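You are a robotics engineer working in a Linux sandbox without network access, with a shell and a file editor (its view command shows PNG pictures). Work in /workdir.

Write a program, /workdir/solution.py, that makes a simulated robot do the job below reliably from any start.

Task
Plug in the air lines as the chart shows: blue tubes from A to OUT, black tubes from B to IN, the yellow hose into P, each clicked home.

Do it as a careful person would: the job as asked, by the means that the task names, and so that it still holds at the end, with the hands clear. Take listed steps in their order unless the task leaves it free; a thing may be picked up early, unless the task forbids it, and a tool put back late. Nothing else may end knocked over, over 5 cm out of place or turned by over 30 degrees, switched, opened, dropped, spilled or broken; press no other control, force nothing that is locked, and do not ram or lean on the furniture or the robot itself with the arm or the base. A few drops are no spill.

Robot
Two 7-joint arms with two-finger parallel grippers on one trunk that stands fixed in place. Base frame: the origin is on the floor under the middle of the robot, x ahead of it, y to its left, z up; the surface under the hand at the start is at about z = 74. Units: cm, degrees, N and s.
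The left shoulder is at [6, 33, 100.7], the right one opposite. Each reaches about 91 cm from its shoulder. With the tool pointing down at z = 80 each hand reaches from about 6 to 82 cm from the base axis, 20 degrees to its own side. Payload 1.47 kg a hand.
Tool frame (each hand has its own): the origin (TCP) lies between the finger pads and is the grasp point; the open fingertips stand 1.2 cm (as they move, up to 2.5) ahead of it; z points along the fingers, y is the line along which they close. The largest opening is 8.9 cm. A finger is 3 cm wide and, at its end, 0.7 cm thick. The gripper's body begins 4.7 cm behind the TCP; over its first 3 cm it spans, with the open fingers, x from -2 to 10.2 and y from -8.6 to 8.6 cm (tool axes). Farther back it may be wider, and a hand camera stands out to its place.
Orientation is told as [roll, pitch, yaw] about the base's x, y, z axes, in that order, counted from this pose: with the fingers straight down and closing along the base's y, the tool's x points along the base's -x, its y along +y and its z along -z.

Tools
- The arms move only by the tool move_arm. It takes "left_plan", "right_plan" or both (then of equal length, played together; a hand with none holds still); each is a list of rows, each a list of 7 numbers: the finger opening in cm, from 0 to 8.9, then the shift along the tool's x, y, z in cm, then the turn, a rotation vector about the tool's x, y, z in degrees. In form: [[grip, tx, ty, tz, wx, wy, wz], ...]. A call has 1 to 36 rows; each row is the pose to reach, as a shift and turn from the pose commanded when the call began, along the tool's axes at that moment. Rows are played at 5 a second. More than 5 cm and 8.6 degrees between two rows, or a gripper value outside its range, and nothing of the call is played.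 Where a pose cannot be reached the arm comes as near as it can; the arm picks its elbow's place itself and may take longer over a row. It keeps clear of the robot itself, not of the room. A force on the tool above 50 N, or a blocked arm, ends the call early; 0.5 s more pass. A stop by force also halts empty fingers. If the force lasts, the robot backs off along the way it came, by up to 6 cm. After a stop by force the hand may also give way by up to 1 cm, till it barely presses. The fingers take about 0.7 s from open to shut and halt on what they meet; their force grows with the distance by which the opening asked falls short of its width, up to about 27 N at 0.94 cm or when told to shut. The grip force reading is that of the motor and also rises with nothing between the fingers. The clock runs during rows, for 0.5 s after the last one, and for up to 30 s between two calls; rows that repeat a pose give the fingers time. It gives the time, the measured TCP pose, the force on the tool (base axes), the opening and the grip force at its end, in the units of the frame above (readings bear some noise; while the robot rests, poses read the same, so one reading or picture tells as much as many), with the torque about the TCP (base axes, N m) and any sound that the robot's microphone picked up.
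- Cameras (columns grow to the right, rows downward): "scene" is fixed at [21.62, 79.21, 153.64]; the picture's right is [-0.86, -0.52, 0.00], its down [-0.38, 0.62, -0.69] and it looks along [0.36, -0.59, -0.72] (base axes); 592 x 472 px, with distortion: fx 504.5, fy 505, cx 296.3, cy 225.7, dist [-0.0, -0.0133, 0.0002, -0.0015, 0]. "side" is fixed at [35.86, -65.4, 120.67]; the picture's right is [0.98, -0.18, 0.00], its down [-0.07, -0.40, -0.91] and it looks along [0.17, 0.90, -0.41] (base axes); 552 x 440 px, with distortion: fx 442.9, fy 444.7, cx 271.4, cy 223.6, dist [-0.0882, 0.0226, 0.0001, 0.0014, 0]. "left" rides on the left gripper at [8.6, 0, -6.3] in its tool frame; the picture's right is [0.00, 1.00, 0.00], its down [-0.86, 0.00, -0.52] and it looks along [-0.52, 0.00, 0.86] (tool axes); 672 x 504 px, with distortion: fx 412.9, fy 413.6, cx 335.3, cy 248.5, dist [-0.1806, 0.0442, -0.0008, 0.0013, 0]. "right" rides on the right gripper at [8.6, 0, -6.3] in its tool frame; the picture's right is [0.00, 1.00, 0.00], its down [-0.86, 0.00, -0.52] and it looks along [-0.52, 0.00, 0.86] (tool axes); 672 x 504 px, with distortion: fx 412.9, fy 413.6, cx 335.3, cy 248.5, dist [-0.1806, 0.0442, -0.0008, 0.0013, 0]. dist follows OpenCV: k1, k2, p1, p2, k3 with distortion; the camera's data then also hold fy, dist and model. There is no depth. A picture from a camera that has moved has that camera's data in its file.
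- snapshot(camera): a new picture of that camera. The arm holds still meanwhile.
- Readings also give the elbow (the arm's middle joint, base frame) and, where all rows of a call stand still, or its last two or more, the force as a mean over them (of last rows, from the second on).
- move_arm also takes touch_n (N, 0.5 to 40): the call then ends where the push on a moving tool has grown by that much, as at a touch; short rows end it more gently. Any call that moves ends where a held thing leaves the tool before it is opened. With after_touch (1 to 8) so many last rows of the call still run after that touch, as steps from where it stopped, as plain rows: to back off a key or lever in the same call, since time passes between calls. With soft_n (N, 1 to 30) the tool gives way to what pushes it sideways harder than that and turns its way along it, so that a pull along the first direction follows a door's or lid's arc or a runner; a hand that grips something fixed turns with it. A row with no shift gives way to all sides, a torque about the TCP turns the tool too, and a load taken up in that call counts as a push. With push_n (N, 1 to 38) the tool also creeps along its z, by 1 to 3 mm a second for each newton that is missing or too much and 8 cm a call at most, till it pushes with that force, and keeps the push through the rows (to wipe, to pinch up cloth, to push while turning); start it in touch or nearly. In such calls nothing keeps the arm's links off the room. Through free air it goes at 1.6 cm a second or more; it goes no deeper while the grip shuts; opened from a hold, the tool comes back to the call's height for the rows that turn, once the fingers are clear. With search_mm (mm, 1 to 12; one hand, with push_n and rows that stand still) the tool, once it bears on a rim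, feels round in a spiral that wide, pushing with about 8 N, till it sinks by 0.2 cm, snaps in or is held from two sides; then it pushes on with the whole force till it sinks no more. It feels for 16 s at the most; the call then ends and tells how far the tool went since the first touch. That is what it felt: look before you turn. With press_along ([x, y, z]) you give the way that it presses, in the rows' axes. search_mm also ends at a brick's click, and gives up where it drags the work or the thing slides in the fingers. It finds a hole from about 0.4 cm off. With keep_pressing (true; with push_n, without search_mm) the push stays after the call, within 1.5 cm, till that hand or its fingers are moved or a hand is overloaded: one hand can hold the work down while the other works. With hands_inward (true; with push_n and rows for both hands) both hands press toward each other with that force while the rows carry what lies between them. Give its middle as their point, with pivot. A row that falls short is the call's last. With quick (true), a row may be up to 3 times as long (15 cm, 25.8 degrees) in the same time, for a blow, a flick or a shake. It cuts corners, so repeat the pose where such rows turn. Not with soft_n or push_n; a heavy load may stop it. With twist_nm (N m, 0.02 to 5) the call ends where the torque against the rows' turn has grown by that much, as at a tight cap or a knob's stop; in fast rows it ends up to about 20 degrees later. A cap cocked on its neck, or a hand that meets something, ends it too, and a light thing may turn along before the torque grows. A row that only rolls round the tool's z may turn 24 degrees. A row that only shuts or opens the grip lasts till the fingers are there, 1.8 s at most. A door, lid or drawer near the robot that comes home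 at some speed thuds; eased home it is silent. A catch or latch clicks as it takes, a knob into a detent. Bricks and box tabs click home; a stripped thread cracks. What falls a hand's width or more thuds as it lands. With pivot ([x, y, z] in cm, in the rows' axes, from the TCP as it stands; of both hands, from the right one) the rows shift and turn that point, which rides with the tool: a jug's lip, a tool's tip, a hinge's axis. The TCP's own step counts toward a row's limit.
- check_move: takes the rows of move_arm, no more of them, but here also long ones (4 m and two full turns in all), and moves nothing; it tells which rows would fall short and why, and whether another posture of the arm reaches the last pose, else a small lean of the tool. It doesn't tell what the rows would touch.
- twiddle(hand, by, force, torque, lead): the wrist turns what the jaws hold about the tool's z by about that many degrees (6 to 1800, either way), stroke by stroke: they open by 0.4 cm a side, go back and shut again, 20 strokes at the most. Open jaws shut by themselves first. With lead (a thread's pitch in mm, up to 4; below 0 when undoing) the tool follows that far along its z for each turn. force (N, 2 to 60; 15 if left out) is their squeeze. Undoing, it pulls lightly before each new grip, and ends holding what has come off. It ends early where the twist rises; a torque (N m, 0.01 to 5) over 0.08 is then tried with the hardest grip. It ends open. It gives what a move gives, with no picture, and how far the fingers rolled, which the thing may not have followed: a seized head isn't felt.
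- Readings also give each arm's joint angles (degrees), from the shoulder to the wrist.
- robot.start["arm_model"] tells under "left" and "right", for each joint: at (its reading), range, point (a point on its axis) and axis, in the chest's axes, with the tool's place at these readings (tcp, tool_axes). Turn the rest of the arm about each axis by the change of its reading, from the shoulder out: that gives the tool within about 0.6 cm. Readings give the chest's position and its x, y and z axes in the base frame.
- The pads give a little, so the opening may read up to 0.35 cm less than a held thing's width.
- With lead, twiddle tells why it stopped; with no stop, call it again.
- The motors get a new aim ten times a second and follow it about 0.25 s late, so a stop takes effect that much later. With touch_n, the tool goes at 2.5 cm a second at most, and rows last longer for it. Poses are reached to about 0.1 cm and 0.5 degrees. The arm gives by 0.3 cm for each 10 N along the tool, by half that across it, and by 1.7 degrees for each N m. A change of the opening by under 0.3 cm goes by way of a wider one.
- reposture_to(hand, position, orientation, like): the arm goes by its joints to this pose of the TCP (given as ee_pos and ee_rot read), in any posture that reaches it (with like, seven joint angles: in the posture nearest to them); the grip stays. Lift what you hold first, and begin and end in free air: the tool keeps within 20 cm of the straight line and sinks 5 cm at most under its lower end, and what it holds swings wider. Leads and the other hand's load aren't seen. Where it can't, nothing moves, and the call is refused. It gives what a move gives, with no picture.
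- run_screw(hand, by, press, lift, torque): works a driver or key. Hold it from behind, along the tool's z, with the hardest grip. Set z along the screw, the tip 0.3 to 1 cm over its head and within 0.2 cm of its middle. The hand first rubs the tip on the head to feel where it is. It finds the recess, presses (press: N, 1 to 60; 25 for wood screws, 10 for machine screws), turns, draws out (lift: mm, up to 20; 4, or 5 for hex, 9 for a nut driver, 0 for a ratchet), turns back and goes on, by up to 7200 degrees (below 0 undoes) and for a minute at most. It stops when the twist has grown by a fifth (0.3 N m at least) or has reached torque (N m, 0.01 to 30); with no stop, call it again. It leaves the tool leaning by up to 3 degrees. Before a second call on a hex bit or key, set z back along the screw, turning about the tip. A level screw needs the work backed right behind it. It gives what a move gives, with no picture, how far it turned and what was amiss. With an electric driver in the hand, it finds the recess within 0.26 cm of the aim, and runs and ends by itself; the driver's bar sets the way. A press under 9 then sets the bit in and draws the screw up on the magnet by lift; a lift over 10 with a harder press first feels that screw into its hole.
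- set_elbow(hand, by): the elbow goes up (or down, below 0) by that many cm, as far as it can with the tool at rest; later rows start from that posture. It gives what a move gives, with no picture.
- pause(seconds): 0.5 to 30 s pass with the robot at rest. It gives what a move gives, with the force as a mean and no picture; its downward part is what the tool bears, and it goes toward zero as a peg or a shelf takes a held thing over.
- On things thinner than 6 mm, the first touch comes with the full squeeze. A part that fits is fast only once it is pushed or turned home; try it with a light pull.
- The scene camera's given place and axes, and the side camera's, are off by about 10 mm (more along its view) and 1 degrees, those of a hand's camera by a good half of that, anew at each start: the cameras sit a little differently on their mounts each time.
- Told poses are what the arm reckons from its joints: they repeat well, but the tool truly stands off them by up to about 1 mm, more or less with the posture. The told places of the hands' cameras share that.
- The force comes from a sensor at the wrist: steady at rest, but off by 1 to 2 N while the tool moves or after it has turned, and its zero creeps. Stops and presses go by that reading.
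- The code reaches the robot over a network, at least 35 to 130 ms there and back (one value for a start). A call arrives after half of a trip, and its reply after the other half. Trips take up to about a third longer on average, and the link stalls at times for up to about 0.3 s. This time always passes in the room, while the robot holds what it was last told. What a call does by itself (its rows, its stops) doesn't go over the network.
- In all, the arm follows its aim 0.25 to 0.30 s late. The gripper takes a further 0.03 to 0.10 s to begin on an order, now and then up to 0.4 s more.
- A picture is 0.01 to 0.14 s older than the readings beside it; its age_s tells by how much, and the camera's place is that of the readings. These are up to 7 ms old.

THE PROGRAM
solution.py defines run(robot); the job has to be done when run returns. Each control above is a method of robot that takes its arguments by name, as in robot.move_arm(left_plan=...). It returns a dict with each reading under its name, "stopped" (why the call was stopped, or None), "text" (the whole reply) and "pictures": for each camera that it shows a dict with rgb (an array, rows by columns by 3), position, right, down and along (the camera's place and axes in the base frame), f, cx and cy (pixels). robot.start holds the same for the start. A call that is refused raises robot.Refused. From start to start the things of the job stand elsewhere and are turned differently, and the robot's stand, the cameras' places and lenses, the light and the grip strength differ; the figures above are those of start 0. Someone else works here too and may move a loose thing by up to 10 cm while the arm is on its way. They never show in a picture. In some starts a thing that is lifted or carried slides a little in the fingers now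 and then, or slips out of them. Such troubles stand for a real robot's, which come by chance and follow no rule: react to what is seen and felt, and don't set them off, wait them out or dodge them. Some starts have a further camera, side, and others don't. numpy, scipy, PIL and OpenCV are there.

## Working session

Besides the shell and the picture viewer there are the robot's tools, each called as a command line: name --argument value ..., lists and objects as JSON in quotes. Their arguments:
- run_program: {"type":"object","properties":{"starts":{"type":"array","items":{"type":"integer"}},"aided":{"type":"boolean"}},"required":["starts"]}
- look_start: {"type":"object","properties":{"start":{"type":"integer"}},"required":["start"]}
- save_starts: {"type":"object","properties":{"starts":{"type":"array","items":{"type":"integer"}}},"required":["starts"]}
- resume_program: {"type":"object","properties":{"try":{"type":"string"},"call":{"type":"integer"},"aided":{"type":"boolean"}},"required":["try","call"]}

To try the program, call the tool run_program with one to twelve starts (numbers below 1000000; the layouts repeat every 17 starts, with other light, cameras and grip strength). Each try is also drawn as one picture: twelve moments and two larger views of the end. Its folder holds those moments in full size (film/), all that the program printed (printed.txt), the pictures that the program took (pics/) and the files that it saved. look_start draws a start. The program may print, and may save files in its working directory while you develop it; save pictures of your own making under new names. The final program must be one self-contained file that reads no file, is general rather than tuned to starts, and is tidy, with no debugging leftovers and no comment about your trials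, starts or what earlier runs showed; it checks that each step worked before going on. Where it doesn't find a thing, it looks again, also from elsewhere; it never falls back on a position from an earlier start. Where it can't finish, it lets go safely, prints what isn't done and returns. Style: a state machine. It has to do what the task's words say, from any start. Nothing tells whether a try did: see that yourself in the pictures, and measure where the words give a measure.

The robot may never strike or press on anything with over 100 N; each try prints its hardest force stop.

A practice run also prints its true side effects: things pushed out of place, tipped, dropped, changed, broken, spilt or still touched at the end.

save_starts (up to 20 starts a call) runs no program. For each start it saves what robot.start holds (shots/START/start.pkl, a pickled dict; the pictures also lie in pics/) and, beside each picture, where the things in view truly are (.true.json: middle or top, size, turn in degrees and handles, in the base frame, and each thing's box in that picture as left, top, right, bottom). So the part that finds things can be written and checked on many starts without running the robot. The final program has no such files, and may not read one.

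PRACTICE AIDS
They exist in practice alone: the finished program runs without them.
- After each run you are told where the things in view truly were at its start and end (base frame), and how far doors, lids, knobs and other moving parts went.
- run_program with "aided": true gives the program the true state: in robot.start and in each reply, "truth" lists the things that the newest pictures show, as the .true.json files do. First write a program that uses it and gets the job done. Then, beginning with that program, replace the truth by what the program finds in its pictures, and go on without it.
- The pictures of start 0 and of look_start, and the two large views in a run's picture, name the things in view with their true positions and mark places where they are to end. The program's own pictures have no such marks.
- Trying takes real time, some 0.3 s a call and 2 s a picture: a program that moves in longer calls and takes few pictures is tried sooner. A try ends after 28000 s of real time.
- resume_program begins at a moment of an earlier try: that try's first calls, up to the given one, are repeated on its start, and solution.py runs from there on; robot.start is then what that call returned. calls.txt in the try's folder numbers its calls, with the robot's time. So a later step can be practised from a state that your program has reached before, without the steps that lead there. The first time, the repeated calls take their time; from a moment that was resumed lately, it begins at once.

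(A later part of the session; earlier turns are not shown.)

```bash
cd /workdir; for r in 057 058; do python3 sh.py $r | cut -c1-330; done; python3 sh.py 057 14 30 -m | cut -c1-200
```

```text
bench [64.88493966  9.94104573 74.09134763] -0.08616808332200646
== FIND_BENCH  # 0 == SURVEY  # 0 seen [('blue', [-0.2, -15.8], -86, 0.89), ('black', [-7.8, -2.4], -90, 0.8), ('black', [-8.2, 42.0], 90, 0.78), ('yellow', [-28.7, -26.8], 74, 0.72), ('black', [-19.9, 1.5], -105, 0.71), ('black', [-12.3, 45.1], 81, 0.69), ('blue', [-1.1, -5.8], 92, 0.28)]
== CHOOSE  # 15 grip right ('blue', [-0.2, -15.8], -86, 0.89) 1.05 0 24  room 0.96 strain 0.0 -> ('blue', [-9.3, -17.3], -86, 0.89) depth 0.0
== PICK  # 15 grip right ('blue', [-0.2, -15.8], -86, 0.89) 1.05 0 24  room 0.96 strain 0.0 -> ('blue', [-9.3, -17.3], -86, 0.89) depth 0.65
== PUT_DOWN  # 25 !! Setback('the right hand lost its hold')
== RECOVER  # 26 == INSPECT  # 29 == SURVEY  # 34 seen [('blue', [-0.1, -15.8], -86, 0.88), ('black', [-7.8, -2.5], -90, 0.82), ('black', [-8.2, 42.1], 90, 0.8), ('black', [-19.8, 1.4], -102, 0.75), ('yellow', [-28.6, -26.8], 74, 0.73), ('black', [-12.4, 45.2], 82, 0.68)]
== CHOOSE  # 49 grip right ('blue', [-0.1, -15.8], -86, 0.88) 1.05 0 24  room 1.02 strain 0.0 -> ('blue', [-9.3, -17.3], -86, 0.88) depth 0.65
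== PICK  # 49 grip right ('blue', [-0.1, -15.8], -86, 0.88) 1.05 0 24  room 1.02 strain 0.0 -> ('blue', [-9.3, -17.3], -86, 0.88) depth 0.59
== PUT_DOWN  # 59 !! Setback('the right hand lost its hold')
== RECOVER  # 60 == INSPECT  # 63 == SURVEY  # 68 seen [('blue', [-0.1, -15.8], -87, 0.86), ('black', [-7.8, -2.4], -90, 0.81), ('black', [-8.2, 41.9], 90, 0.8), ('black', [-19.8, 1.4], -104, 0.76), ('yellow', [-28.7, -26.7], 75, 0.72), ('black', [-12.4, 44.9], 84, 0.69), ('blue', [-1.1, -5.7], 92, 0.26)]
== CHOOSE  # 83 grip right ('blue', [-0.1, -15.8], -87, 0.86) 1.05 0 24  room 1.08 strain 0.0 -> ('blue', [-13.9, -29.3], -87, 0.86) depth 0.59
== PICK  # 83 grip right ('blue', [-0.1, -15.8], -87, 0.86) 1.05 0 24  room 1.08 strain 0.0 -> ('blue', [-13.9, -29.3], -87, 0.86) depth 0.63
== PUT_DOWN  # 93 !! Setback('the right hand lost its hold')
== RECOVER  # 94 == INSPECT  # 97 == SURVEY  # 102 seen [('blue', [-0.1, -15.8], -87, 0.87), ('black', [-7.8, -2.5], -90, 0.82), ('black', [-8.1, 42.1], 90, 0.79), ('black', [-19.9, 1.5], -104, 0.73), ('black', [-12.4, 45.0], 82, 0.7), ('yellow', [-28.8, -26.8], 75, 0.69), ('blue', [-1.1, -5.7], 92, 0.27)]
== CHOOSE  # 116 == SURVEY  # 116 seen [('blue', [0.0, -15.9], -86, 0.81), ('black', [-7.8, -2.6], -90, 0.81), ('black', [-8.2, 41.9], 90, 0.74), ('yellow', [-28.7, -26.8], 72, 0.73), ('black', [-19.8, 1.2], -102, 0.69), ('black', [-12.4, 45.1], 84, 0.65)]
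== CHOOSE  # 131 grip left ('blue', [-12.3, 20.6], 121, 0.0) 0.0 0 0.0  room 0.64 strain 0.0 -> ('blue', [-21.0, 32.8], 90, 0.0) depth 0.63
== PICK  # 131 grip left ('blue', [-12.4, 20.6], 121, 0.0) 0.0 0 0.0  room 0.49 strain 0.0 -> ('blue', [-21.0, 32.8], 90, 0.0) depth -0.05
== PUT_DOWN  # 137 == SURVEY  # 141 seen [('black', [-23.2, 10.7], -75, 0.8), ('blue', [-5.5, -2.6], -60, 0.79), ('blue', [-21.2, 38.5], 94, 0.76), ('yellow', [-28.6, -26.8], 74, 0.73), ('black', [-10.3, 0.3], -74, 0.73), ('black', [-7.9, 43.1], 68, 0.66), ('black', [-12.7, 51.2], 48, 0.54)]
== CHOOSE  # 147 grip right ('blue', [-5.5, -2.6], -60, 0.79) 1.05 0 8  room 0.95 strain 0.0 -> ('blue', [-7.0, 7.9], -60, 0.79) depth -0.05
== PICK  # 147 grip right ('blue', [-5.5, -2.6], -60, 0.79) 1.05 0 8  room 0.95 strain 0.0 -> ('blue', [-7.0, 7.9], -60, 0.79) depth 0.12
== PUT_DOWN  # 157 == SURVEY  # 161 seen [('blue', [-17.4, 45.8], 58, 0.85), ('black', [-14.2, 3.3], -72, 0.77), ('yellow', [-28.6, -26.8], 74, 0.74), ('black', [-23.4, 10.9], -81, 0.73), ('black', [-7.6, 44.8], 58, 0.7), ('blue', [-7.0, 7.6], -42, 0.69), ('black', [-13.4, 51.9], 50, 0.54)]
== CHOOSE  # 169 grip left ('blue', [-7.0, 7.6], -42, 0.69) 1.05 180 -8  room 1.07 strain 0.0 -> ('blue', [-6.6, 12.1], -42, 0.69) depth 0.12
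== PICK  # 169 grip left ('blue', [-7.0, 7.6], -42, 0.69) 1.05 180 -8  room 1.07 strain 0.0 -> ('blue', [-6.6, 12.1], -42, 0.69) depth 0.16
== PUT_DOWN  # 177 == SURVEY  # 181 seen [('blue', [-16.7, 46.6], 56, 0.82), ('black', [-23.4, 10.8], -81, 0.77), ('black', [-15.9, 4.1], -74, 0.75), ('yellow', [-28.7, -26.7], 74, 0.73), ('black', [-7.6, 45.0], 57, 0.72), ('blue', [-6.4, 11.7], -24, 0.57), ('black', [-13.5, 52.1], 51, 0.57)]
== CHOOSE  # 187 grip left ('blue', [-6.4, 11.7], -24, 0.57) 1.05 0.0 0.0  room 0.61 strain 0.76 -> 1A depth 0.16
== PICK  # 187 grip left ('blue', [-6.4, 11.7], -24, 0.57) 1.05 0.0 0.0  room 0.61 strain 0.76 -> 1A depth -0.02
== LAY_OUT  # 193 landing [-18.8  36.7]
== INSERT  # 198 == SURVEY  # 205 == FINISH  # 205 
bench [64.88493966  9.94104573 74.09134763] -0.08616808332200646
== FIND_BENCH  # 0 == SURVEY  # 0 seen [('blue', [-1.2, -16.0], -86, 0.88), ('black', [-7.8, -2.5], -90, 0.82), ('black', [-8.1, 42.0], 90, 0.79), ('black', [-19.8, 1.3], -102, 0.77), ('yellow', [-28.9, -26.7], 75, 0.71), ('black', [-12.3, 45.0], 82, 0.66)]
== CHOOSE  # 16 grip left ('blue', [-1.2, -16.0], -86, 0.88) 1.05 0 16  room 0.97 strain 0.18 -> ('blue', [-12.3, -16.0], -86, 0.88) depth 0.0
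== PICK  # 16 grip left ('blue', [-1.2, -16.0], -86, 0.88) 1.05 0 16  room 0.97 strain 0.18 -> ('blue', [-12.3, -16.0], -86, 0.88) depth 0.3
== PUT_DOWN  # 25 == SURVEY  # 29 seen [('black', [-7.8, -2.8], -90, 0.79), ('blue', [-12.6, -16.9], -102, 0.78), ('black', [-19.8, 1.3], -104, 0.74), ('yellow', [-28.8, -26.8], 74, 0.7), ('black', [-8.1, 41.8], 90, 0.68), ('black', [-12.2, 45.0], 82, 0.66)]
== CHOOSE  # 36 grip left ('blue', [-12.6, -16.9], -102, 0.78) 1.05 0.0 0.0  room 1.07 strain 0.0 -> 1A depth 0.3
== PICK  # 36 grip left ('blue', [-12.6, -16.9], -102, 0.78) 1.05 0.0 0.0  room 1.07 strain 0.0 -> 1A depth -0.03
== LAY_OUT  # 42 landing [-22.4  31.2]
== INSERT  # 49 == SURVEY  # 56 == FINISH  # 56 
  #14 t=456.0 l n=0 [47.9, -1.41, 103.92] [-0.3, 0.0, 90.2] F [-0.2, -0.5, 0.3] w 8.87 0.0 q [38, 12, 2, 90, -1, 78, -50]
seen [('blue', [-0.2, -15.8], -86, 0.89), ('black', [-7.8, -2.4], -90, 0.8), ('black', [-8.2, 42.0], 90, 0.78), ('yellow', [-28.7, -26.8], 74, 0.72), ('black', [-19.9, 1.5], -105, 0.71), ('black', [-1
== CHOOSE  # 15
grip right ('blue', [-0.2, -15.8], -86, 0.89) 1.05 0 24  room 0.96 strain 0.0 -> ('blue', [-9.3, -17.3], -86, 0.89) depth 0.0
== PICK  # 15
  #16 t=462.2 l n=19 [30.05, 62.09, 104.63] [0.2, 0.3, 69.9] F [0.0, -0.4, 0.1] w 8.87 0.1 q [16, -36, -51, 122, -27, 84, -135]
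  #17 t=464.1 l n=0 [30.05, 62.07, 104.53] [0.2, 0.3, 69.8] F [-0.1, -0.4, 0.2] w 8.87 0.0 q [-33, -20, -14, 124, -5, 77, -156]
  #18 t=469.4 r n=20 [58.38, -5.51, 88.41] [23.9, -0.1, -85.7] F [0.3, 0.0, 0.1] w 2.75 0.0 q [-10, 23, 42, 115, -48, 34, -30]
  #20 t=471.0 r n=4 [62.56, -5.16, 79.45] [23.9, -0.2, -85.7] F [0.5, 0.1, 0.2] w 2.75 0.0 q [-1, 38, 31, 106, -61, 29, -22]
  #21 t=472.1 r n=2 [63.05, -5.15, 78.05] [23.9, 0.2, -85.3] F [0.2, 0.2, -0.3] w 2.75 0.0 q [0, 40, 30, 104, -62, 28, -22]
  #22 t=474.8 r n=10 [63.57, -5.05, 77.05] [23.9, 0.1, -85.3] F [-0.2, -0.2, 0.5] w 2.75 0.1 q [0, 42, 29, 103, -63, 28, -22] the force on the tool changed by as much as was asked{'stopped in row 10 (
  #23 t=476.2 r n=3 [63.55, -5.12, 77.05] [23.9, 0.1, -85.3] F [-0.13, -0.01, 0.24] w 1.77 0.0 q [0, 42, 29, 103, -63, 28, -21]
  #24 t=477.6 r n=6 [63.64, -5.03, 76.85] [23.9, 0.1, -85.3] F [0.0, 0.2, 0.0] w 1.77 0.0 q [1, 43, 29, 103, -63, 28, -21] the force on the tool changed by as much as was asked{'stopped in row 4 (righ
  #25 t=479.1 r n=3 [63.64, -4.98, 77.09] [24.0, 0.2, -85.3] F [-0.37, -0.01, 1.98] w 1.24 28.0 q [0, 42, 29, 103, -63, 28, -21]
grip right ('blue', [-0.2, -15.8], -86, 0.89) 1.05 0 24  room 0.96 strain 0.0 -> ('blue', [-9.3, -17.3], -86, 0.89) depth 0.65
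== PUT_DOWN  # 25
  #26 t=480.3 r n=8 [62.66, -5.25, 78.85] [23.9, 0.2, -85.3] F [0.2, 0.6, 0.0] w 0.0 22.9 q [-1, 39, 30, 106, -61, 28, -22] the held thing left the tool{'stopped in row 3 (right hand)': 'the held thin
!! Setback('the right hand lost its hold')
== RECOVER  # 26
  #27 t=481.8 r n=3 [62.66, -5.24, 78.8] [23.9, 0.1, -85.3] F [0.11, -0.05, -0.34] w 2.81 0.0 q [-1, 39, 30, 106, -61, 28, -22]
  #28 t=483.0 r n=2 [59.44, -5.54, 86.08] [24.0, 0.1, -85.3] F [0.3, 0.3, -0.1] w 2.81 0.0 q [-7, 26, 38, 114, -51, 31, -28]
  #29 t=486.3 r n=13 [34.92, -29.91, 106.76] [0.0, 0.0, -45.1] F [0.2, 0.0, 0.2] w 2.81 0.0 q [-18, -39, 17, 132, 10, 85, -140]
== INSPECT  # 29
  #30 t=489.7 r n=11 [52.93, -5.36, 93.59] [-0.1, -32.0, -8.1] F [0.0, -0.3, 0.3] w 8.87 0.1 q [-28, 10, 66, 124, -54, 40, -97]
```

```bash
cd /workdir && cat mk.sh && ls src && wc -l src/*.py && ls runs | tail -5
```

```text
#!/bin/bash
cd /workdir
if [ "$1" = final ]; then cat src/a_head.py src/b_plugs.py src/c_hand.py src/d_plan.py src/e_job.py > solution.py
else cat src/a_head.py src/b_plugs.py src/c_hand.py src/d_plan.py src/e_job.py src/dev.py src/dev_run.py "$@" > solution.py; fi
python3 -m py_compile solution.py
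a_head.py
b_plugs.py
c_hand.py
d_plan.py
dev.py
dev_run.py
e_job.py
t_cases.py
t_drop.py
t_ins.py
t_land.py
t_lift.py
t_near.py
t_over.py
t_res.py
t_swing.py
t_var.py
  243 src/a_head.py
  210 src/b_plugs.py
  216 src/c_hand.py
  153 src/d_plan.py
   22 src/dev.py
   30 src/dev_run.py
  455 src/e_job.py
    3 src/t_cases.py
   28 src/t_drop.py
   14 src/t_ins.py
   32 src/t_land.py
   24 src/t_lift.py
   19 src/t_near.py
   34 src/t_over.py
   14 src/t_res.py
   20 src/t_swing.py
    2 src/t_var.py
 1519 total
056_start5
056_start6
056_start9
057_start6
058_start6
```

```bash
cd /workdir && cat src/a_head.py
```

```text
"""Plug in the air lines of a pneumatic bench as its chart shows.

Lengths are in cm, angles in degrees and forces in N.  Most work is done in the bench frame:
its origin is on the table under the mouth of port P, x points into the ports and z up.
"""
import itertools
from collections import namedtuple
from contextlib import suppress
from copy import copy
from dataclasses import dataclass, replace
from enum import Enum, auto

import cv2
import numpy as np
from scipy import ndimage
from scipy.optimize import least_squares
from scipy.spatial import cKDTree
from scipy.spatial.transform import Rotation

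# The equipment, in the bench frame.
NOMINAL_TABLE_Z = 74.0
PORT_HEIGHT = 5.8
PORT_Y = {"pusher OUT": 33.0, "pusher IN": 21.0, "1B": 9.8, "1A": 5.0, "P": 0.0,
          "2B": -5.0, "2A": -9.8, "lifter OUT": -21.0, "lifter IN": -33.0}
PORT_MOUTHS = np.array([[0.0, y, PORT_HEIGHT] for y in PORT_Y.values()])
AIR_OUTLET = np.array([1.8, -42.5])
TABLE_FRONT, TABLE_SIDE = -36.0, 64.0
TUBE_LENGTH = 40.0
SEATED_NECK = -3.3          # x of the neck of a plug that is home
LOOP_FRONT = -21.0          # x up to which a finished line hangs over the table
# Boxes that reach back from a front face: (front x, right y, left y, bottom z, top z).
BLOCKS = [(0.9, -47.0, 37.0, 0.0, 0.5), (2.2, -12.3, 12.3, 0.0, 9.6), (3.2, -9.5, 9.5, 9.6, 13.0),
          (2.2, 19.2, 34.8, 0.0, 9.6), (2.2, -34.8, -19.2, 0.0, 9.6), (2.2, -46.0, -39.0, 0.0, 14.0),
          (11.0, -25.0, 25.0, 0.0, 36.0)]

# The lines of the chart, in the order of the task.
Line = namedtuple("Line", "colour ports")
LINES = [Line("blue", ("2A", "lifter OUT")), Line("blue", ("1A", "pusher OUT")),
         Line("black", ("2B", "lifter IN")), Line("black", ("1B", "pusher IN")), Line("yellow", ("P",))]
COLOURS = ("blue", "black", "yellow")
PLUG_RADIUS = {"blue": 0.75, "black": 0.75, "yellow": 0.87}
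AXIS_HEIGHT = 0.75          # of a plug that lies on the table
BODY_GRIP, TUBE_GRIP = 1.05, -2.4           # where to hold, ahead of a plug's neck
PARTING_SLIDE = 5.5         # from a place just beyond a plug's stem back to its body

# The robot.
SHOULDER = np.array([6.0, 33.0, 100.7])     # the left one, in the base frame
PARKING = np.array([30.0, 62.0, 103.0])     # for the left hand, out of the way ...
RESTING = np.array([35.0, 30.0, 105.0])     # ... and in free air over the table
UPPER_ARM, FOREARM, WRIST_OFFSET, WRIST_LENGTH = 29.8, 35.1, 7.6, 24.7
TOOL_DOWN = np.diag([-1.0, 1.0, -1.0])
CAMERA_MOUNT = np.array([8.6, 0.0, -6.3])
ARM_STIFFNESS = 22.0        # N per cm, across the fingers
WIDE_OPEN, HALF_OPEN, NARROW_OPEN, AJAR = 8.9, 5.0, 2.8, 1.8
FINGERTIP = 2.5             # ahead of the TCP, with the fingers nearly shut
GRIP_POINT = FINGERTIP - AXIS_HEIGHT        # where the axis of a plug taken off the table lies
TRAVEL_HEIGHT, HOVER_HEIGHT = 17.0, 12.5
PORT_APPROACH = -4.0        # x of the grip point, with the stem just short of the port ...
PORT_HOME = -2.0            # ... and with the plug home
HANG_HEIGHT = 49.0          # of the grip point, with a tube hanging clear of the table
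HANG_OFFSET = 9.7           # how far behind the grip point the tube's free end then hangs
LANDING_SKID = 1.0          # how far it skids toward the robot as it is set down
SWING_ROWS = 6              # the period of a hanging tube, in rows


def heading(yaw):
    return np.array([np.cos(np.radians(yaw)), np.sin(np.radians(yaw))])


def direction(vector):
    return np.degrees(np.arctan2(vector[1], vector[0]))


def wrap(angle):
    return (angle + 180.0) % 360.0 - 180.0


def ramp(values, low, high):
    return np.clip((values - low) / (high - low), 0.0, 1.0)


class Frame:
    """An upright frame, given by its origin and yaw in the base frame."""

    def __init__(self, origin=(0.0, 0.0, 0.0), yaw=0.0):
        self.origin = np.array(origin, float)
        self.yaw = yaw
        self.axes = Rotation.from_euler("z", yaw, degrees=True).as_matrix()

    def to_base(self, points):
        return np.asarray(points) @ self.axes.T + self.origin

    def from_base(self, points):
        return (np.asarray(points) - self.origin) @ self.axes


class View:
    """A picture whose camera pose is corrected for its mounting error and put in a frame."""

    def __init__(self, picture, error=np.zeros(6), frame=Frame()):
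        axes = np.array([picture["right"], picture["down"], picture["along"]], float).T
        self.rgb = picture["rgb"]
        self.centre = frame.from_base(picture["position"] + axes @ error[:3])
        self.axes = frame.axes.T @ axes @ Rotation.from_rotvec(error[3:]).as_matrix()
        self.focal = np.array([picture["f"], picture.get("fy", picture["f"])])
        self.middle = np.array([picture["cx"], picture["cy"]])
        self.dist = np.array(picture.get("dist", np.zeros(5)), float)

    def project(self, points):
        """Pixels of the points; those far outside the field of view get a large negative one."""
        local = (np.asarray(points) - self.centre) @ self.axes
        depth = np.maximum(local[..., 2], 1e-3)
        x, y = local[..., 0] / depth, local[..., 1] / depth
        r2 = x * x + y * y
        k1, k2, p1, p2, k3 = self.dist
        radial = 1 + r2 * (k1 + r2 * (k2 + r2 * k3))
        bent = np.stack([x * radial + 2 * p1 * x * y + p2 * (r2 + 2 * x * x),
                         y * radial + 2 * p2 * x * y + p1 * (r2 + 2 * y * y)], -1)
        return np.where((r2 < 2.0)[..., None], bent * self.focal + self.middle, -1000.0)

    def back_project(self, pixels, height):
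        """Where the pixels' rays meet the level plane at that height."""
        matrix = np.array([[self.focal[0], 0, self.middle[0]], [0, self.focal[1], self.middle[1]], [0, 0, 1]])
        flat = cv2.undistortPoints(np.array(pixels, float).reshape(-1, 1, 2), matrix, self.dist)[:, 0]
        rays = np.c_[flat, np.ones(len(flat))] @ self.axes.T
        return self.centre + rays * ((height - self.centre[2]) / rays[:, 2:])

    def sample(self, points):
        """Colours at a 2-D array of points, and whether each is in the picture."""
        pixels = self.project(points).astype(np.float32)
        rows, columns = self.rgb.shape[:2]
        inside = ((pixels >= 1) & (pixels <= [columns - 2, rows - 2])).all(-1)
        return cv2.remap(self.rgb, pixels, None, cv2.INTER_LINEAR).astype(np.float32), inside


# ---------------------------------------------------------------------------------------------
# Finding the ports

def port_holes(rgb):
    """Pixel centres of the dark holes inside blue rings."""
    image = rgb.astype(np.float32)
    smooth = cv2.GaussianBlur(image, (0, 0), 0.7) + 4
    blueness = np.log(smooth[..., 2] / smooth[..., 0])
    cast = np.median(blueness)
    blue = blueness - cast > 0.62
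    excess = image[..., 2] - image[..., 0] * np.exp(cast)
    discs, _ = ndimage.label(ndimage.binary_fill_holes(blue))
    centres = []
    for index, (rows, columns) in enumerate(ndimage.find_objects(discs), 1):
        if min(rows.start, columns.start) < 1 or rows.stop >= rgb.shape[0] or columns.stop >= rgb.shape[1]:
            continue
        disc = discs[rows, columns] == index
        hole = disc & ~blue[rows, columns]
        if hole.sum() < 4 or not 0.03 < hole.sum() / disc.sum() < 0.5 or disc.mean() < 0.5:
            continue
        hole = ndimage.binary_dilation(hole, np.ones((3, 3)), iterations=2 if hole.sum() > 60 else 1)
        patch = excess[rows, columns]
        ring = patch[disc & ~hole]
        if len(ring):
            weight = np.clip(1 - patch / (0.75 * np.median(ring)), 0, 0.66) * hole
            if weight.any():
                row, column = ndimage.center_of_mass(weight)
                centres.append((columns.start + column, rows.start + row))
    return np.array(centres).reshape(-1, 2)


def empty_ports(view):
    """The ports whose holes show in a calibrated view."""
    holes = port_holes(view.rgb)
    reaches = 0.5 * view.focal[0] / np.linalg.norm(PORT_MOUTHS - view.centre, axis=1)
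    return {port for port, pixel, reach in zip(PORT_Y, view.project(PORT_MOUTHS), reaches)
            if (np.linalg.norm(holes - pixel, axis=1) < reach).any()}


def guess_bench(pictures):
    """Match the row of ports to the rings in uncalibrated pictures; None if it is unclear."""
    height = NOMINAL_TABLE_Z + PORT_HEIGHT
    rings = [View(picture).back_project(holes, height)[:, :2]
             for picture in pictures for holes in [port_holes(picture["rgb"])] if len(holes)]
    if not rings:
        return None
    rings = np.concatenate(rings)
    guesses = []
    for ring, port_y, yaw in itertools.product(rings, PORT_Y.values(), range(-30, 31, 2)):
        along = heading(yaw + 90)
        origin = ring - port_y * along
        ports = origin + PORT_MOUTHS[:, 1:2] * along
        misses = np.linalg.norm(ports[:, None] - rings, axis=2).min(1)
        guesses.append((np.exp(-(misses / 2.2) ** 2).sum(), origin, yaw))
    score, origin, yaw = max(guesses, key=lambda guess: guess[0])
    rival = max((s for s, o, _ in guesses if np.linalg.norm(o - origin) > 4.0), default=0.0)
    if score < 4.5 or score - rival < 0.8:
        return None
    return Frame((*origin, NOMINAL_TABLE_Z), yaw)


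def match_holes(view, holes):
    """Pairs (port index, pixel) under the common shift that explains the most holes."""
    expected = view.project(PORT_MOUTHS)
    offsets = holes[:, None] - expected
    reach = 1.3 * view.focal[0] / np.linalg.norm(PORT_MOUTHS - view.centre, axis=1)
    best = []
    for hole, port in zip(*np.nonzero(np.linalg.norm(offsets, axis=2) < 2.5 * reach)):
        close = np.linalg.norm(offsets - offsets[hole, port], axis=2) < reach
        merit = close.sum() - np.linalg.norm(offsets[hole, port]) / reach[port] / 3
        best.append((merit, [(p, holes[h]) for h, p in zip(*np.nonzero(close))]))
    return max(best, key=lambda option: option[0])[1] if best else []


def adjust_bundle(shots, bench, errors):
    """Fit the bench's pose and both hand cameras' mounting errors to the port holes.

    shots are (side, picture) pairs.  Returns the bench, the errors and, for each side, in how
    many pictures at least three holes agree with the fit.
    """
    sides = list(errors)
    seen = []
    for side, picture in shots:
        pairs = match_holes(View(picture, errors[side], bench), port_holes(picture["rgb"]))
        if len(pairs) >= 2:
            seen.append((sides.index(side), picture, [p for p, _ in pairs], np.array([h for _, h in pairs])))
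    mount_spread = np.repeat([0.6, 0.012], 3)
    pose_spread = np.repeat([0.04, 0.001], 3)

    def misses(x):
        ports = Frame(x[:3], x[3]).to_base(PORT_MOUTHS)
        mounts, wobbles = x[4:16].reshape(2, 6), x[16:].reshape(-1, 6)
        return [View(picture, mounts[hand] * mount_spread + wobble * pose_spread).project(ports[which]) - pixels
                for (hand, picture, which, pixels), wobble in zip(seen, wobbles)]

    def residuals(x):
        return np.concatenate([miss.ravel() / 0.2 for miss in misses(x)] + [x[4:]])

    x = np.concatenate([bench.origin, [bench.yaw], *(errors[side] / mount_spread for side in sides),
                        np.zeros(6 * len(seen))])
    for loss in ("soft_l1", "cauchy"):
        x = least_squares(residuals, x, loss=loss, f_scale=2.0, max_nfev=60).x
    good = {side: 0 for side in sides}
    for (hand, *_), miss in zip(seen, misses(x)):
        good[sides[hand]] += (np.linalg.norm(miss, axis=1) < 1.0).sum() >= 3
    return Frame(x[:3], x[3]), dict(zip(sides, x[4:16].reshape(2, 6) * mount_spread)), good
```

```bash
cd /workdir && cat src/b_plugs.py
```

```text
# ---------------------------------------------------------------------------------------------
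# Finding the plugs

@dataclass(frozen=True, eq=False)
class Plug:
    """A loose plug: where its collar meets its metal body, and the way its stem points.

    A bare one is only a piece of tube, which stands in for a plug that is out of sight or reach.
    """
    colour: str
    neck: np.ndarray
    yaw: float
    score: float = 0.0
    bare: bool = False

    def at(self, ahead):
        return self.neck + ahead * heading(self.yaw)

    def near(self, other, distance, turn):
        return (self.colour == other.colour and np.linalg.norm(self.neck - other.neck) < distance
                and abs(wrap(self.yaw - other.yaw)) < turn)


class TableMap:
    """One hand-camera picture, redrawn as seen from straight above the table."""

    CELL = 0.1

    def __init__(self, view, visible, middle, half_size):
        self.view = view
        self.corner = np.asarray(middle) - half_size
        cells = np.stack(np.meshgrid(*(np.arange(0, 2 * half, self.CELL) for half in half_size), indexing="ij"), -1)
        x, y = np.moveaxis(cells + self.corner, -1, 0)
        points = np.stack([x, y, np.full_like(x, AXIS_HEIGHT)], -1)
        colours, inside = view.sample(points)
        self.in_sight = inside & visible(points) & ((x < 0.6) | (y > 39.0) & (x < 15.0))
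        self.valid = self.in_sight & (x > TABLE_FRONT) & (np.abs(y) < TABLE_SIDE)
        logs = np.log(colours + 6)
        logs -= self.background(logs)
        red, green, blue = np.moveaxis(logs, -1, 0)
        self.light = cv2.GaussianBlur(logs.mean(-1), (0, 0), 0.6)
        bluish = ramp(blue - red, 0.2, 0.7)
        yellowish = ramp(red - blue, 0.3, 1.0)
        dark = ramp(-np.maximum(blue, green), 0.25, 0.6) * (1 - bluish) * (1 - yellowish)
        self.layers = {colour: cv2.morphologyEx(layer, cv2.MORPH_CLOSE, np.ones((3, 3))) * self.valid
                       for colour, layer in zip(COLOURS, (bluish, dark, yellowish))}
        self.tubes = np.minimum(sum(self.layers.values()), 1)

    def background(self, logs):
        """The bare table's shading: a wide median, with unseen parts filled from their nearest."""
        coarse, known = logs[::4, ::4], ndimage.binary_erosion(self.valid[::4, ::4])
        if not known.any():
            return logs
        nearest = ndimage.distance_transform_edt(~known, return_distances=False, return_indices=True)
        filled = np.where(known[..., None], coarse, self.spread(coarse, known)[tuple(nearest)])
        median = cv2.medianBlur(np.clip(filled * 45, 0, 255).astype(np.uint8), 15).astype(np.float32) / 45
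        return cv2.resize(cv2.GaussianBlur(median, (0, 0), 1.5), logs.shape[1::-1])

    @staticmethod
    def spread(image, known):
        weight = known.astype(np.float32)
        total = cv2.GaussianBlur(weight, (0, 0), 5) + 1e-6
        return cv2.GaussianBlur(image * weight[..., None], (0, 0), 5) / total[..., None]

    def read(self, layer, necks, yaws, ahead, aside):
        """A layer's values on a grid (ahead x aside) laid over each of the given plug poses."""
        cos, sin = heading(np.asarray(yaws))[:, :, None, None]
        u, v = np.meshgrid(ahead, aside, indexing="ij")
        origin = (np.asarray(necks) - self.corner)[:, :, None, None]
        cells = np.array([origin[:, 0] + u * cos - v * sin, origin[:, 1] + u * sin + v * cos]) / self.CELL
        return ndimage.map_coordinates(layer, cells, order=1, output=np.float32)

    def collar_score(self, layer, necks, yaws):
        """High where a tube widens to a collar and the colour then ends; low where tubes cross."""
        tube = self.read(layer, necks, yaws, [-1.5, -1.1, -0.7], [-0.15, 0.0, 0.15]).max(2).min(1)
        collar = self.read(layer, necks, yaws, [-0.2], [-0.42, 0.0, 0.42])[:, 0]
        body = self.read(self.tubes, necks, yaws, [0.35, 0.8, 1.3, 1.9, 2.5], [-0.45, 0.0, 0.45])
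        clear = (1 - body[:, :2].max(2).mean(1)) * (1 - body.mean(2).max(1))
        branches = self.read(layer, necks, yaws, [-0.5, -0.1, 0.3, 0.7], [-1.1, 1.1]).max(1).mean(1)
        return tube * (collar.mean(1) + collar.min(1)) / 2 * clear * (1 - 0.6 * branches)

    def body_score(self, necks, yaws):
        """High where straight edges run along both sides of the body and a stem shines within its outline."""
        strips = self.read(self.light, necks, yaws, np.linspace(0.5, 2.5, 7), np.linspace(-1.2, 1.2, 17))
        slopes = np.diff(strips, axis=2)
        edges = np.maximum(np.abs(slopes.mean(1)) - 0.5 * slopes.std(1), 0)
        sides = np.sqrt(edges[:, :8].sum(1) * edges[:, 8:].sum(1))
        stem = self.read(self.light, necks, yaws, [3.4, 3.7, 4.0], np.linspace(-0.66, 0.66, 9)).mean(1)
        ridge = np.maximum(stem[:, 3:6].max(1) - np.maximum(stem[:, :3].min(1), stem[:, 6:].min(1)), 0)
        return np.sqrt(sides / (sides + 0.4)) * (0.5 + 0.7 * ridge / (ridge + 0.12))

    def plugs(self):
        found = []
        for colour, layer in self.layers.items():
            rim = ndimage.binary_dilation(layer > 0.6, iterations=2) & (layer < 0.8)
            necks = np.argwhere(rim[::2, ::2]) * 2 * self.CELL + self.corner
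            if not len(necks):
                continue
            yaws = np.arange(0, 360, 15)
            scores = np.array([self.collar_score(layer, necks, np.full(len(necks), yaw)) for yaw in yaws])
            best = scores.max(0)
            while best.max() > 0.2:
                index = best.argmax()
                found.append(self.refine(colour, necks[index], yaws[scores[:, index].argmax()]))
                best[np.linalg.norm(necks - necks[index], axis=1) < 1.0] = 0
        return [plug for plug in found if plug.score > 0.25 and self.sees(plug)]

    def refine(self, colour, neck, yaw):
        for shift, turn in ((0.1, 6.0), (0.05, 1.5)):
            grid = np.array(list(itertools.product(range(-2, 3), range(-2, 3), range(-4, 5))))
            necks, yaws = neck + grid[:, :2] * shift, yaw + grid[:, 2] * turn
            scores = self.collar_score(self.layers[colour], necks, yaws) * self.body_score(necks, yaws)
            neck, yaw = necks[scores.argmax()], yaws[scores.argmax()]
        slant = (neck - self.view.centre[:2]) @ heading(yaw) / self.view.centre[2]
        return Plug(colour, neck - 0.65 * slant * heading(yaw), wrap(yaw), float(scores.max()))

    def covered(self, layer):
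        """Points of the table that the layer's tubes cover; thin shadows are left out."""
        solid = ndimage.binary_opening(layer > 0.6, np.ones((4, 4)))
        return np.argwhere(solid[::2, ::2]) * 2 * self.CELL + self.corner

    def pieces(self, colour):
        """Straight pieces of that colour's tubes, each pointing to the left."""
        points = self.covered(self.layers[colour])
        for place in points[::15]:
            piece = points[np.linalg.norm(points - place, axis=1) < 1.8]
            (width, length), axes = np.linalg.eigh(np.cov(piece.T, bias=True))
            if width < 0.08 and length > 0.8:
                yield Plug(colour, piece.mean(0), direction(axes[:, 1]) % 180.0, bare=True)

    def centred(self, piece):
        """That piece, moved onto the tube that runs close by."""
        necks = [other.neck for other in self.pieces(piece.colour) if np.linalg.norm(other.neck - piece.neck) < 1.5]
        return replace(piece, neck=np.mean(necks, 0)) if necks else piece

    def follow(self, colour, port):
        """Points along the tube that comes out of that port, as far as it shows."""
        pixels = self.view.project([[SEATED_NECK - out, PORT_Y[port], PORT_HEIGHT] for out in (0.0, 3.0)])
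        neck, place = self.view.back_project(pixels, AXIS_HEIGHT)[:, :2]
        yaw, turns = direction(place - neck), np.arange(-30.0, 31.0, 5.0)
        for _ in range(int(1.3 * TUBE_LENGTH)):
            rays = self.read(self.layers[colour], [place] * len(turns), yaw + turns,
                             np.arange(0.5, 3.1, 0.5), [-0.2, 0.0, 0.2]).mean((1, 2))
            if rays.max() < 0.15:
                break
            yaw += turns[(rays - 0.003 * np.abs(turns)).argmax()]
            place = place + heading(yaw)
            yield place

    def shows(self, plug):
        """Whether the plug's colour still runs up to its neck and ends there."""
        ahead = [-1.0, -0.4, 0.8, 1.3, 1.8, 2.3, 2.8]
        colour = self.read(self.layers[plug.colour], [plug.neck], [plug.yaw], ahead, [-0.25, 0.0, 0.25])[0].max(1)
        return colour[:2].min() > 0.5 and (plug.bare or colour[2:].mean() < 0.65)

    def sees(self, plug):
        """Whether the whole plug is in sight, with its collar on the table; its body may overhang."""
        return all(self.read(mask.astype(np.float32), [plug.neck], [plug.yaw], ahead, [-0.4, 0.4]).min() > 0.5
                   for mask, ahead in ((self.valid, [-1.0, 0.0]), (self.in_sight, [1.5, 2.5])))


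class Survey:
    """What lies on the table, merged from the maps of several pictures."""

    def __init__(self, maps, filled_ports):
        self.maps = maps
        found = []
        for table in maps:
            seated = [table.view.project([SEATED_NECK, PORT_Y[port], PORT_HEIGHT]) for port in filled_ports]
            for plug in table.plugs():
                pixel = table.view.project([*plug.neck, AXIS_HEIGHT])
                if abs(plug.yaw) > 45 or all(np.linalg.norm(pixel - other) > 25 for other in seated):
                    found.append(plug)
        self.plugs = []
        for plug in sorted(found, key=lambda plug: -plug.score):
            if not any(plug.near(other, 2.0, 180) for other in self.plugs):
                self.plugs.append(plug)
        points = [table.covered(table.tubes) for table in maps] + [[AIR_OUTLET]]
        points += [[plug.at(ahead) + aside * heading(plug.yaw + 90)
                    for ahead in np.arange(0, 4.5, 0.4) for aside in (-0.6, 0.6)] for plug in self.plugs]
        self.clutter = cKDTree(np.concatenate(points))

    def of_colour(self, colour):
        return [plug for plug in self.plugs if plug.colour == colour]

    def pieces(self, colour):
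        """Pieces of tube that lie flat on the table, so that the pictures agree on their place."""
        def agreed(piece):
            votes = [table.shows(piece) for table in self.maps if table.sees(piece)]
            return sum(votes) >= max(2, 0.7 * len(votes))

        return [piece for table in self.maps for piece in table.pieces(colour) if agreed(piece)]

    def joined(self, plugs, colour, port):
        """Those of the plugs that lie on the tube that comes out of that port."""
        course = [place for table in self.maps for place in table.follow(colour, port)]
        return [plug for plug in plugs if any(np.linalg.norm(place - plug.at(-1.0)) < 1.2 for place in course)]

    def room(self, points):
        """The least distance from these points to anything that lies on the table."""
        return self.clutter.query(points)[0].min()

    def without(self, plug):
        """The same survey with that plug and the end of its tube taken away."""
        ahead, aside = np.array([heading(plug.yaw), heading(plug.yaw + 90)]) @ (self.clutter.data - plug.neck).T
        rest = copy(self)
        rest.clutter = cKDTree(self.clutter.data[(np.abs(aside) > 1.3) | (ahead < -6.0) | (ahead > 5.2)])
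        return rest
```

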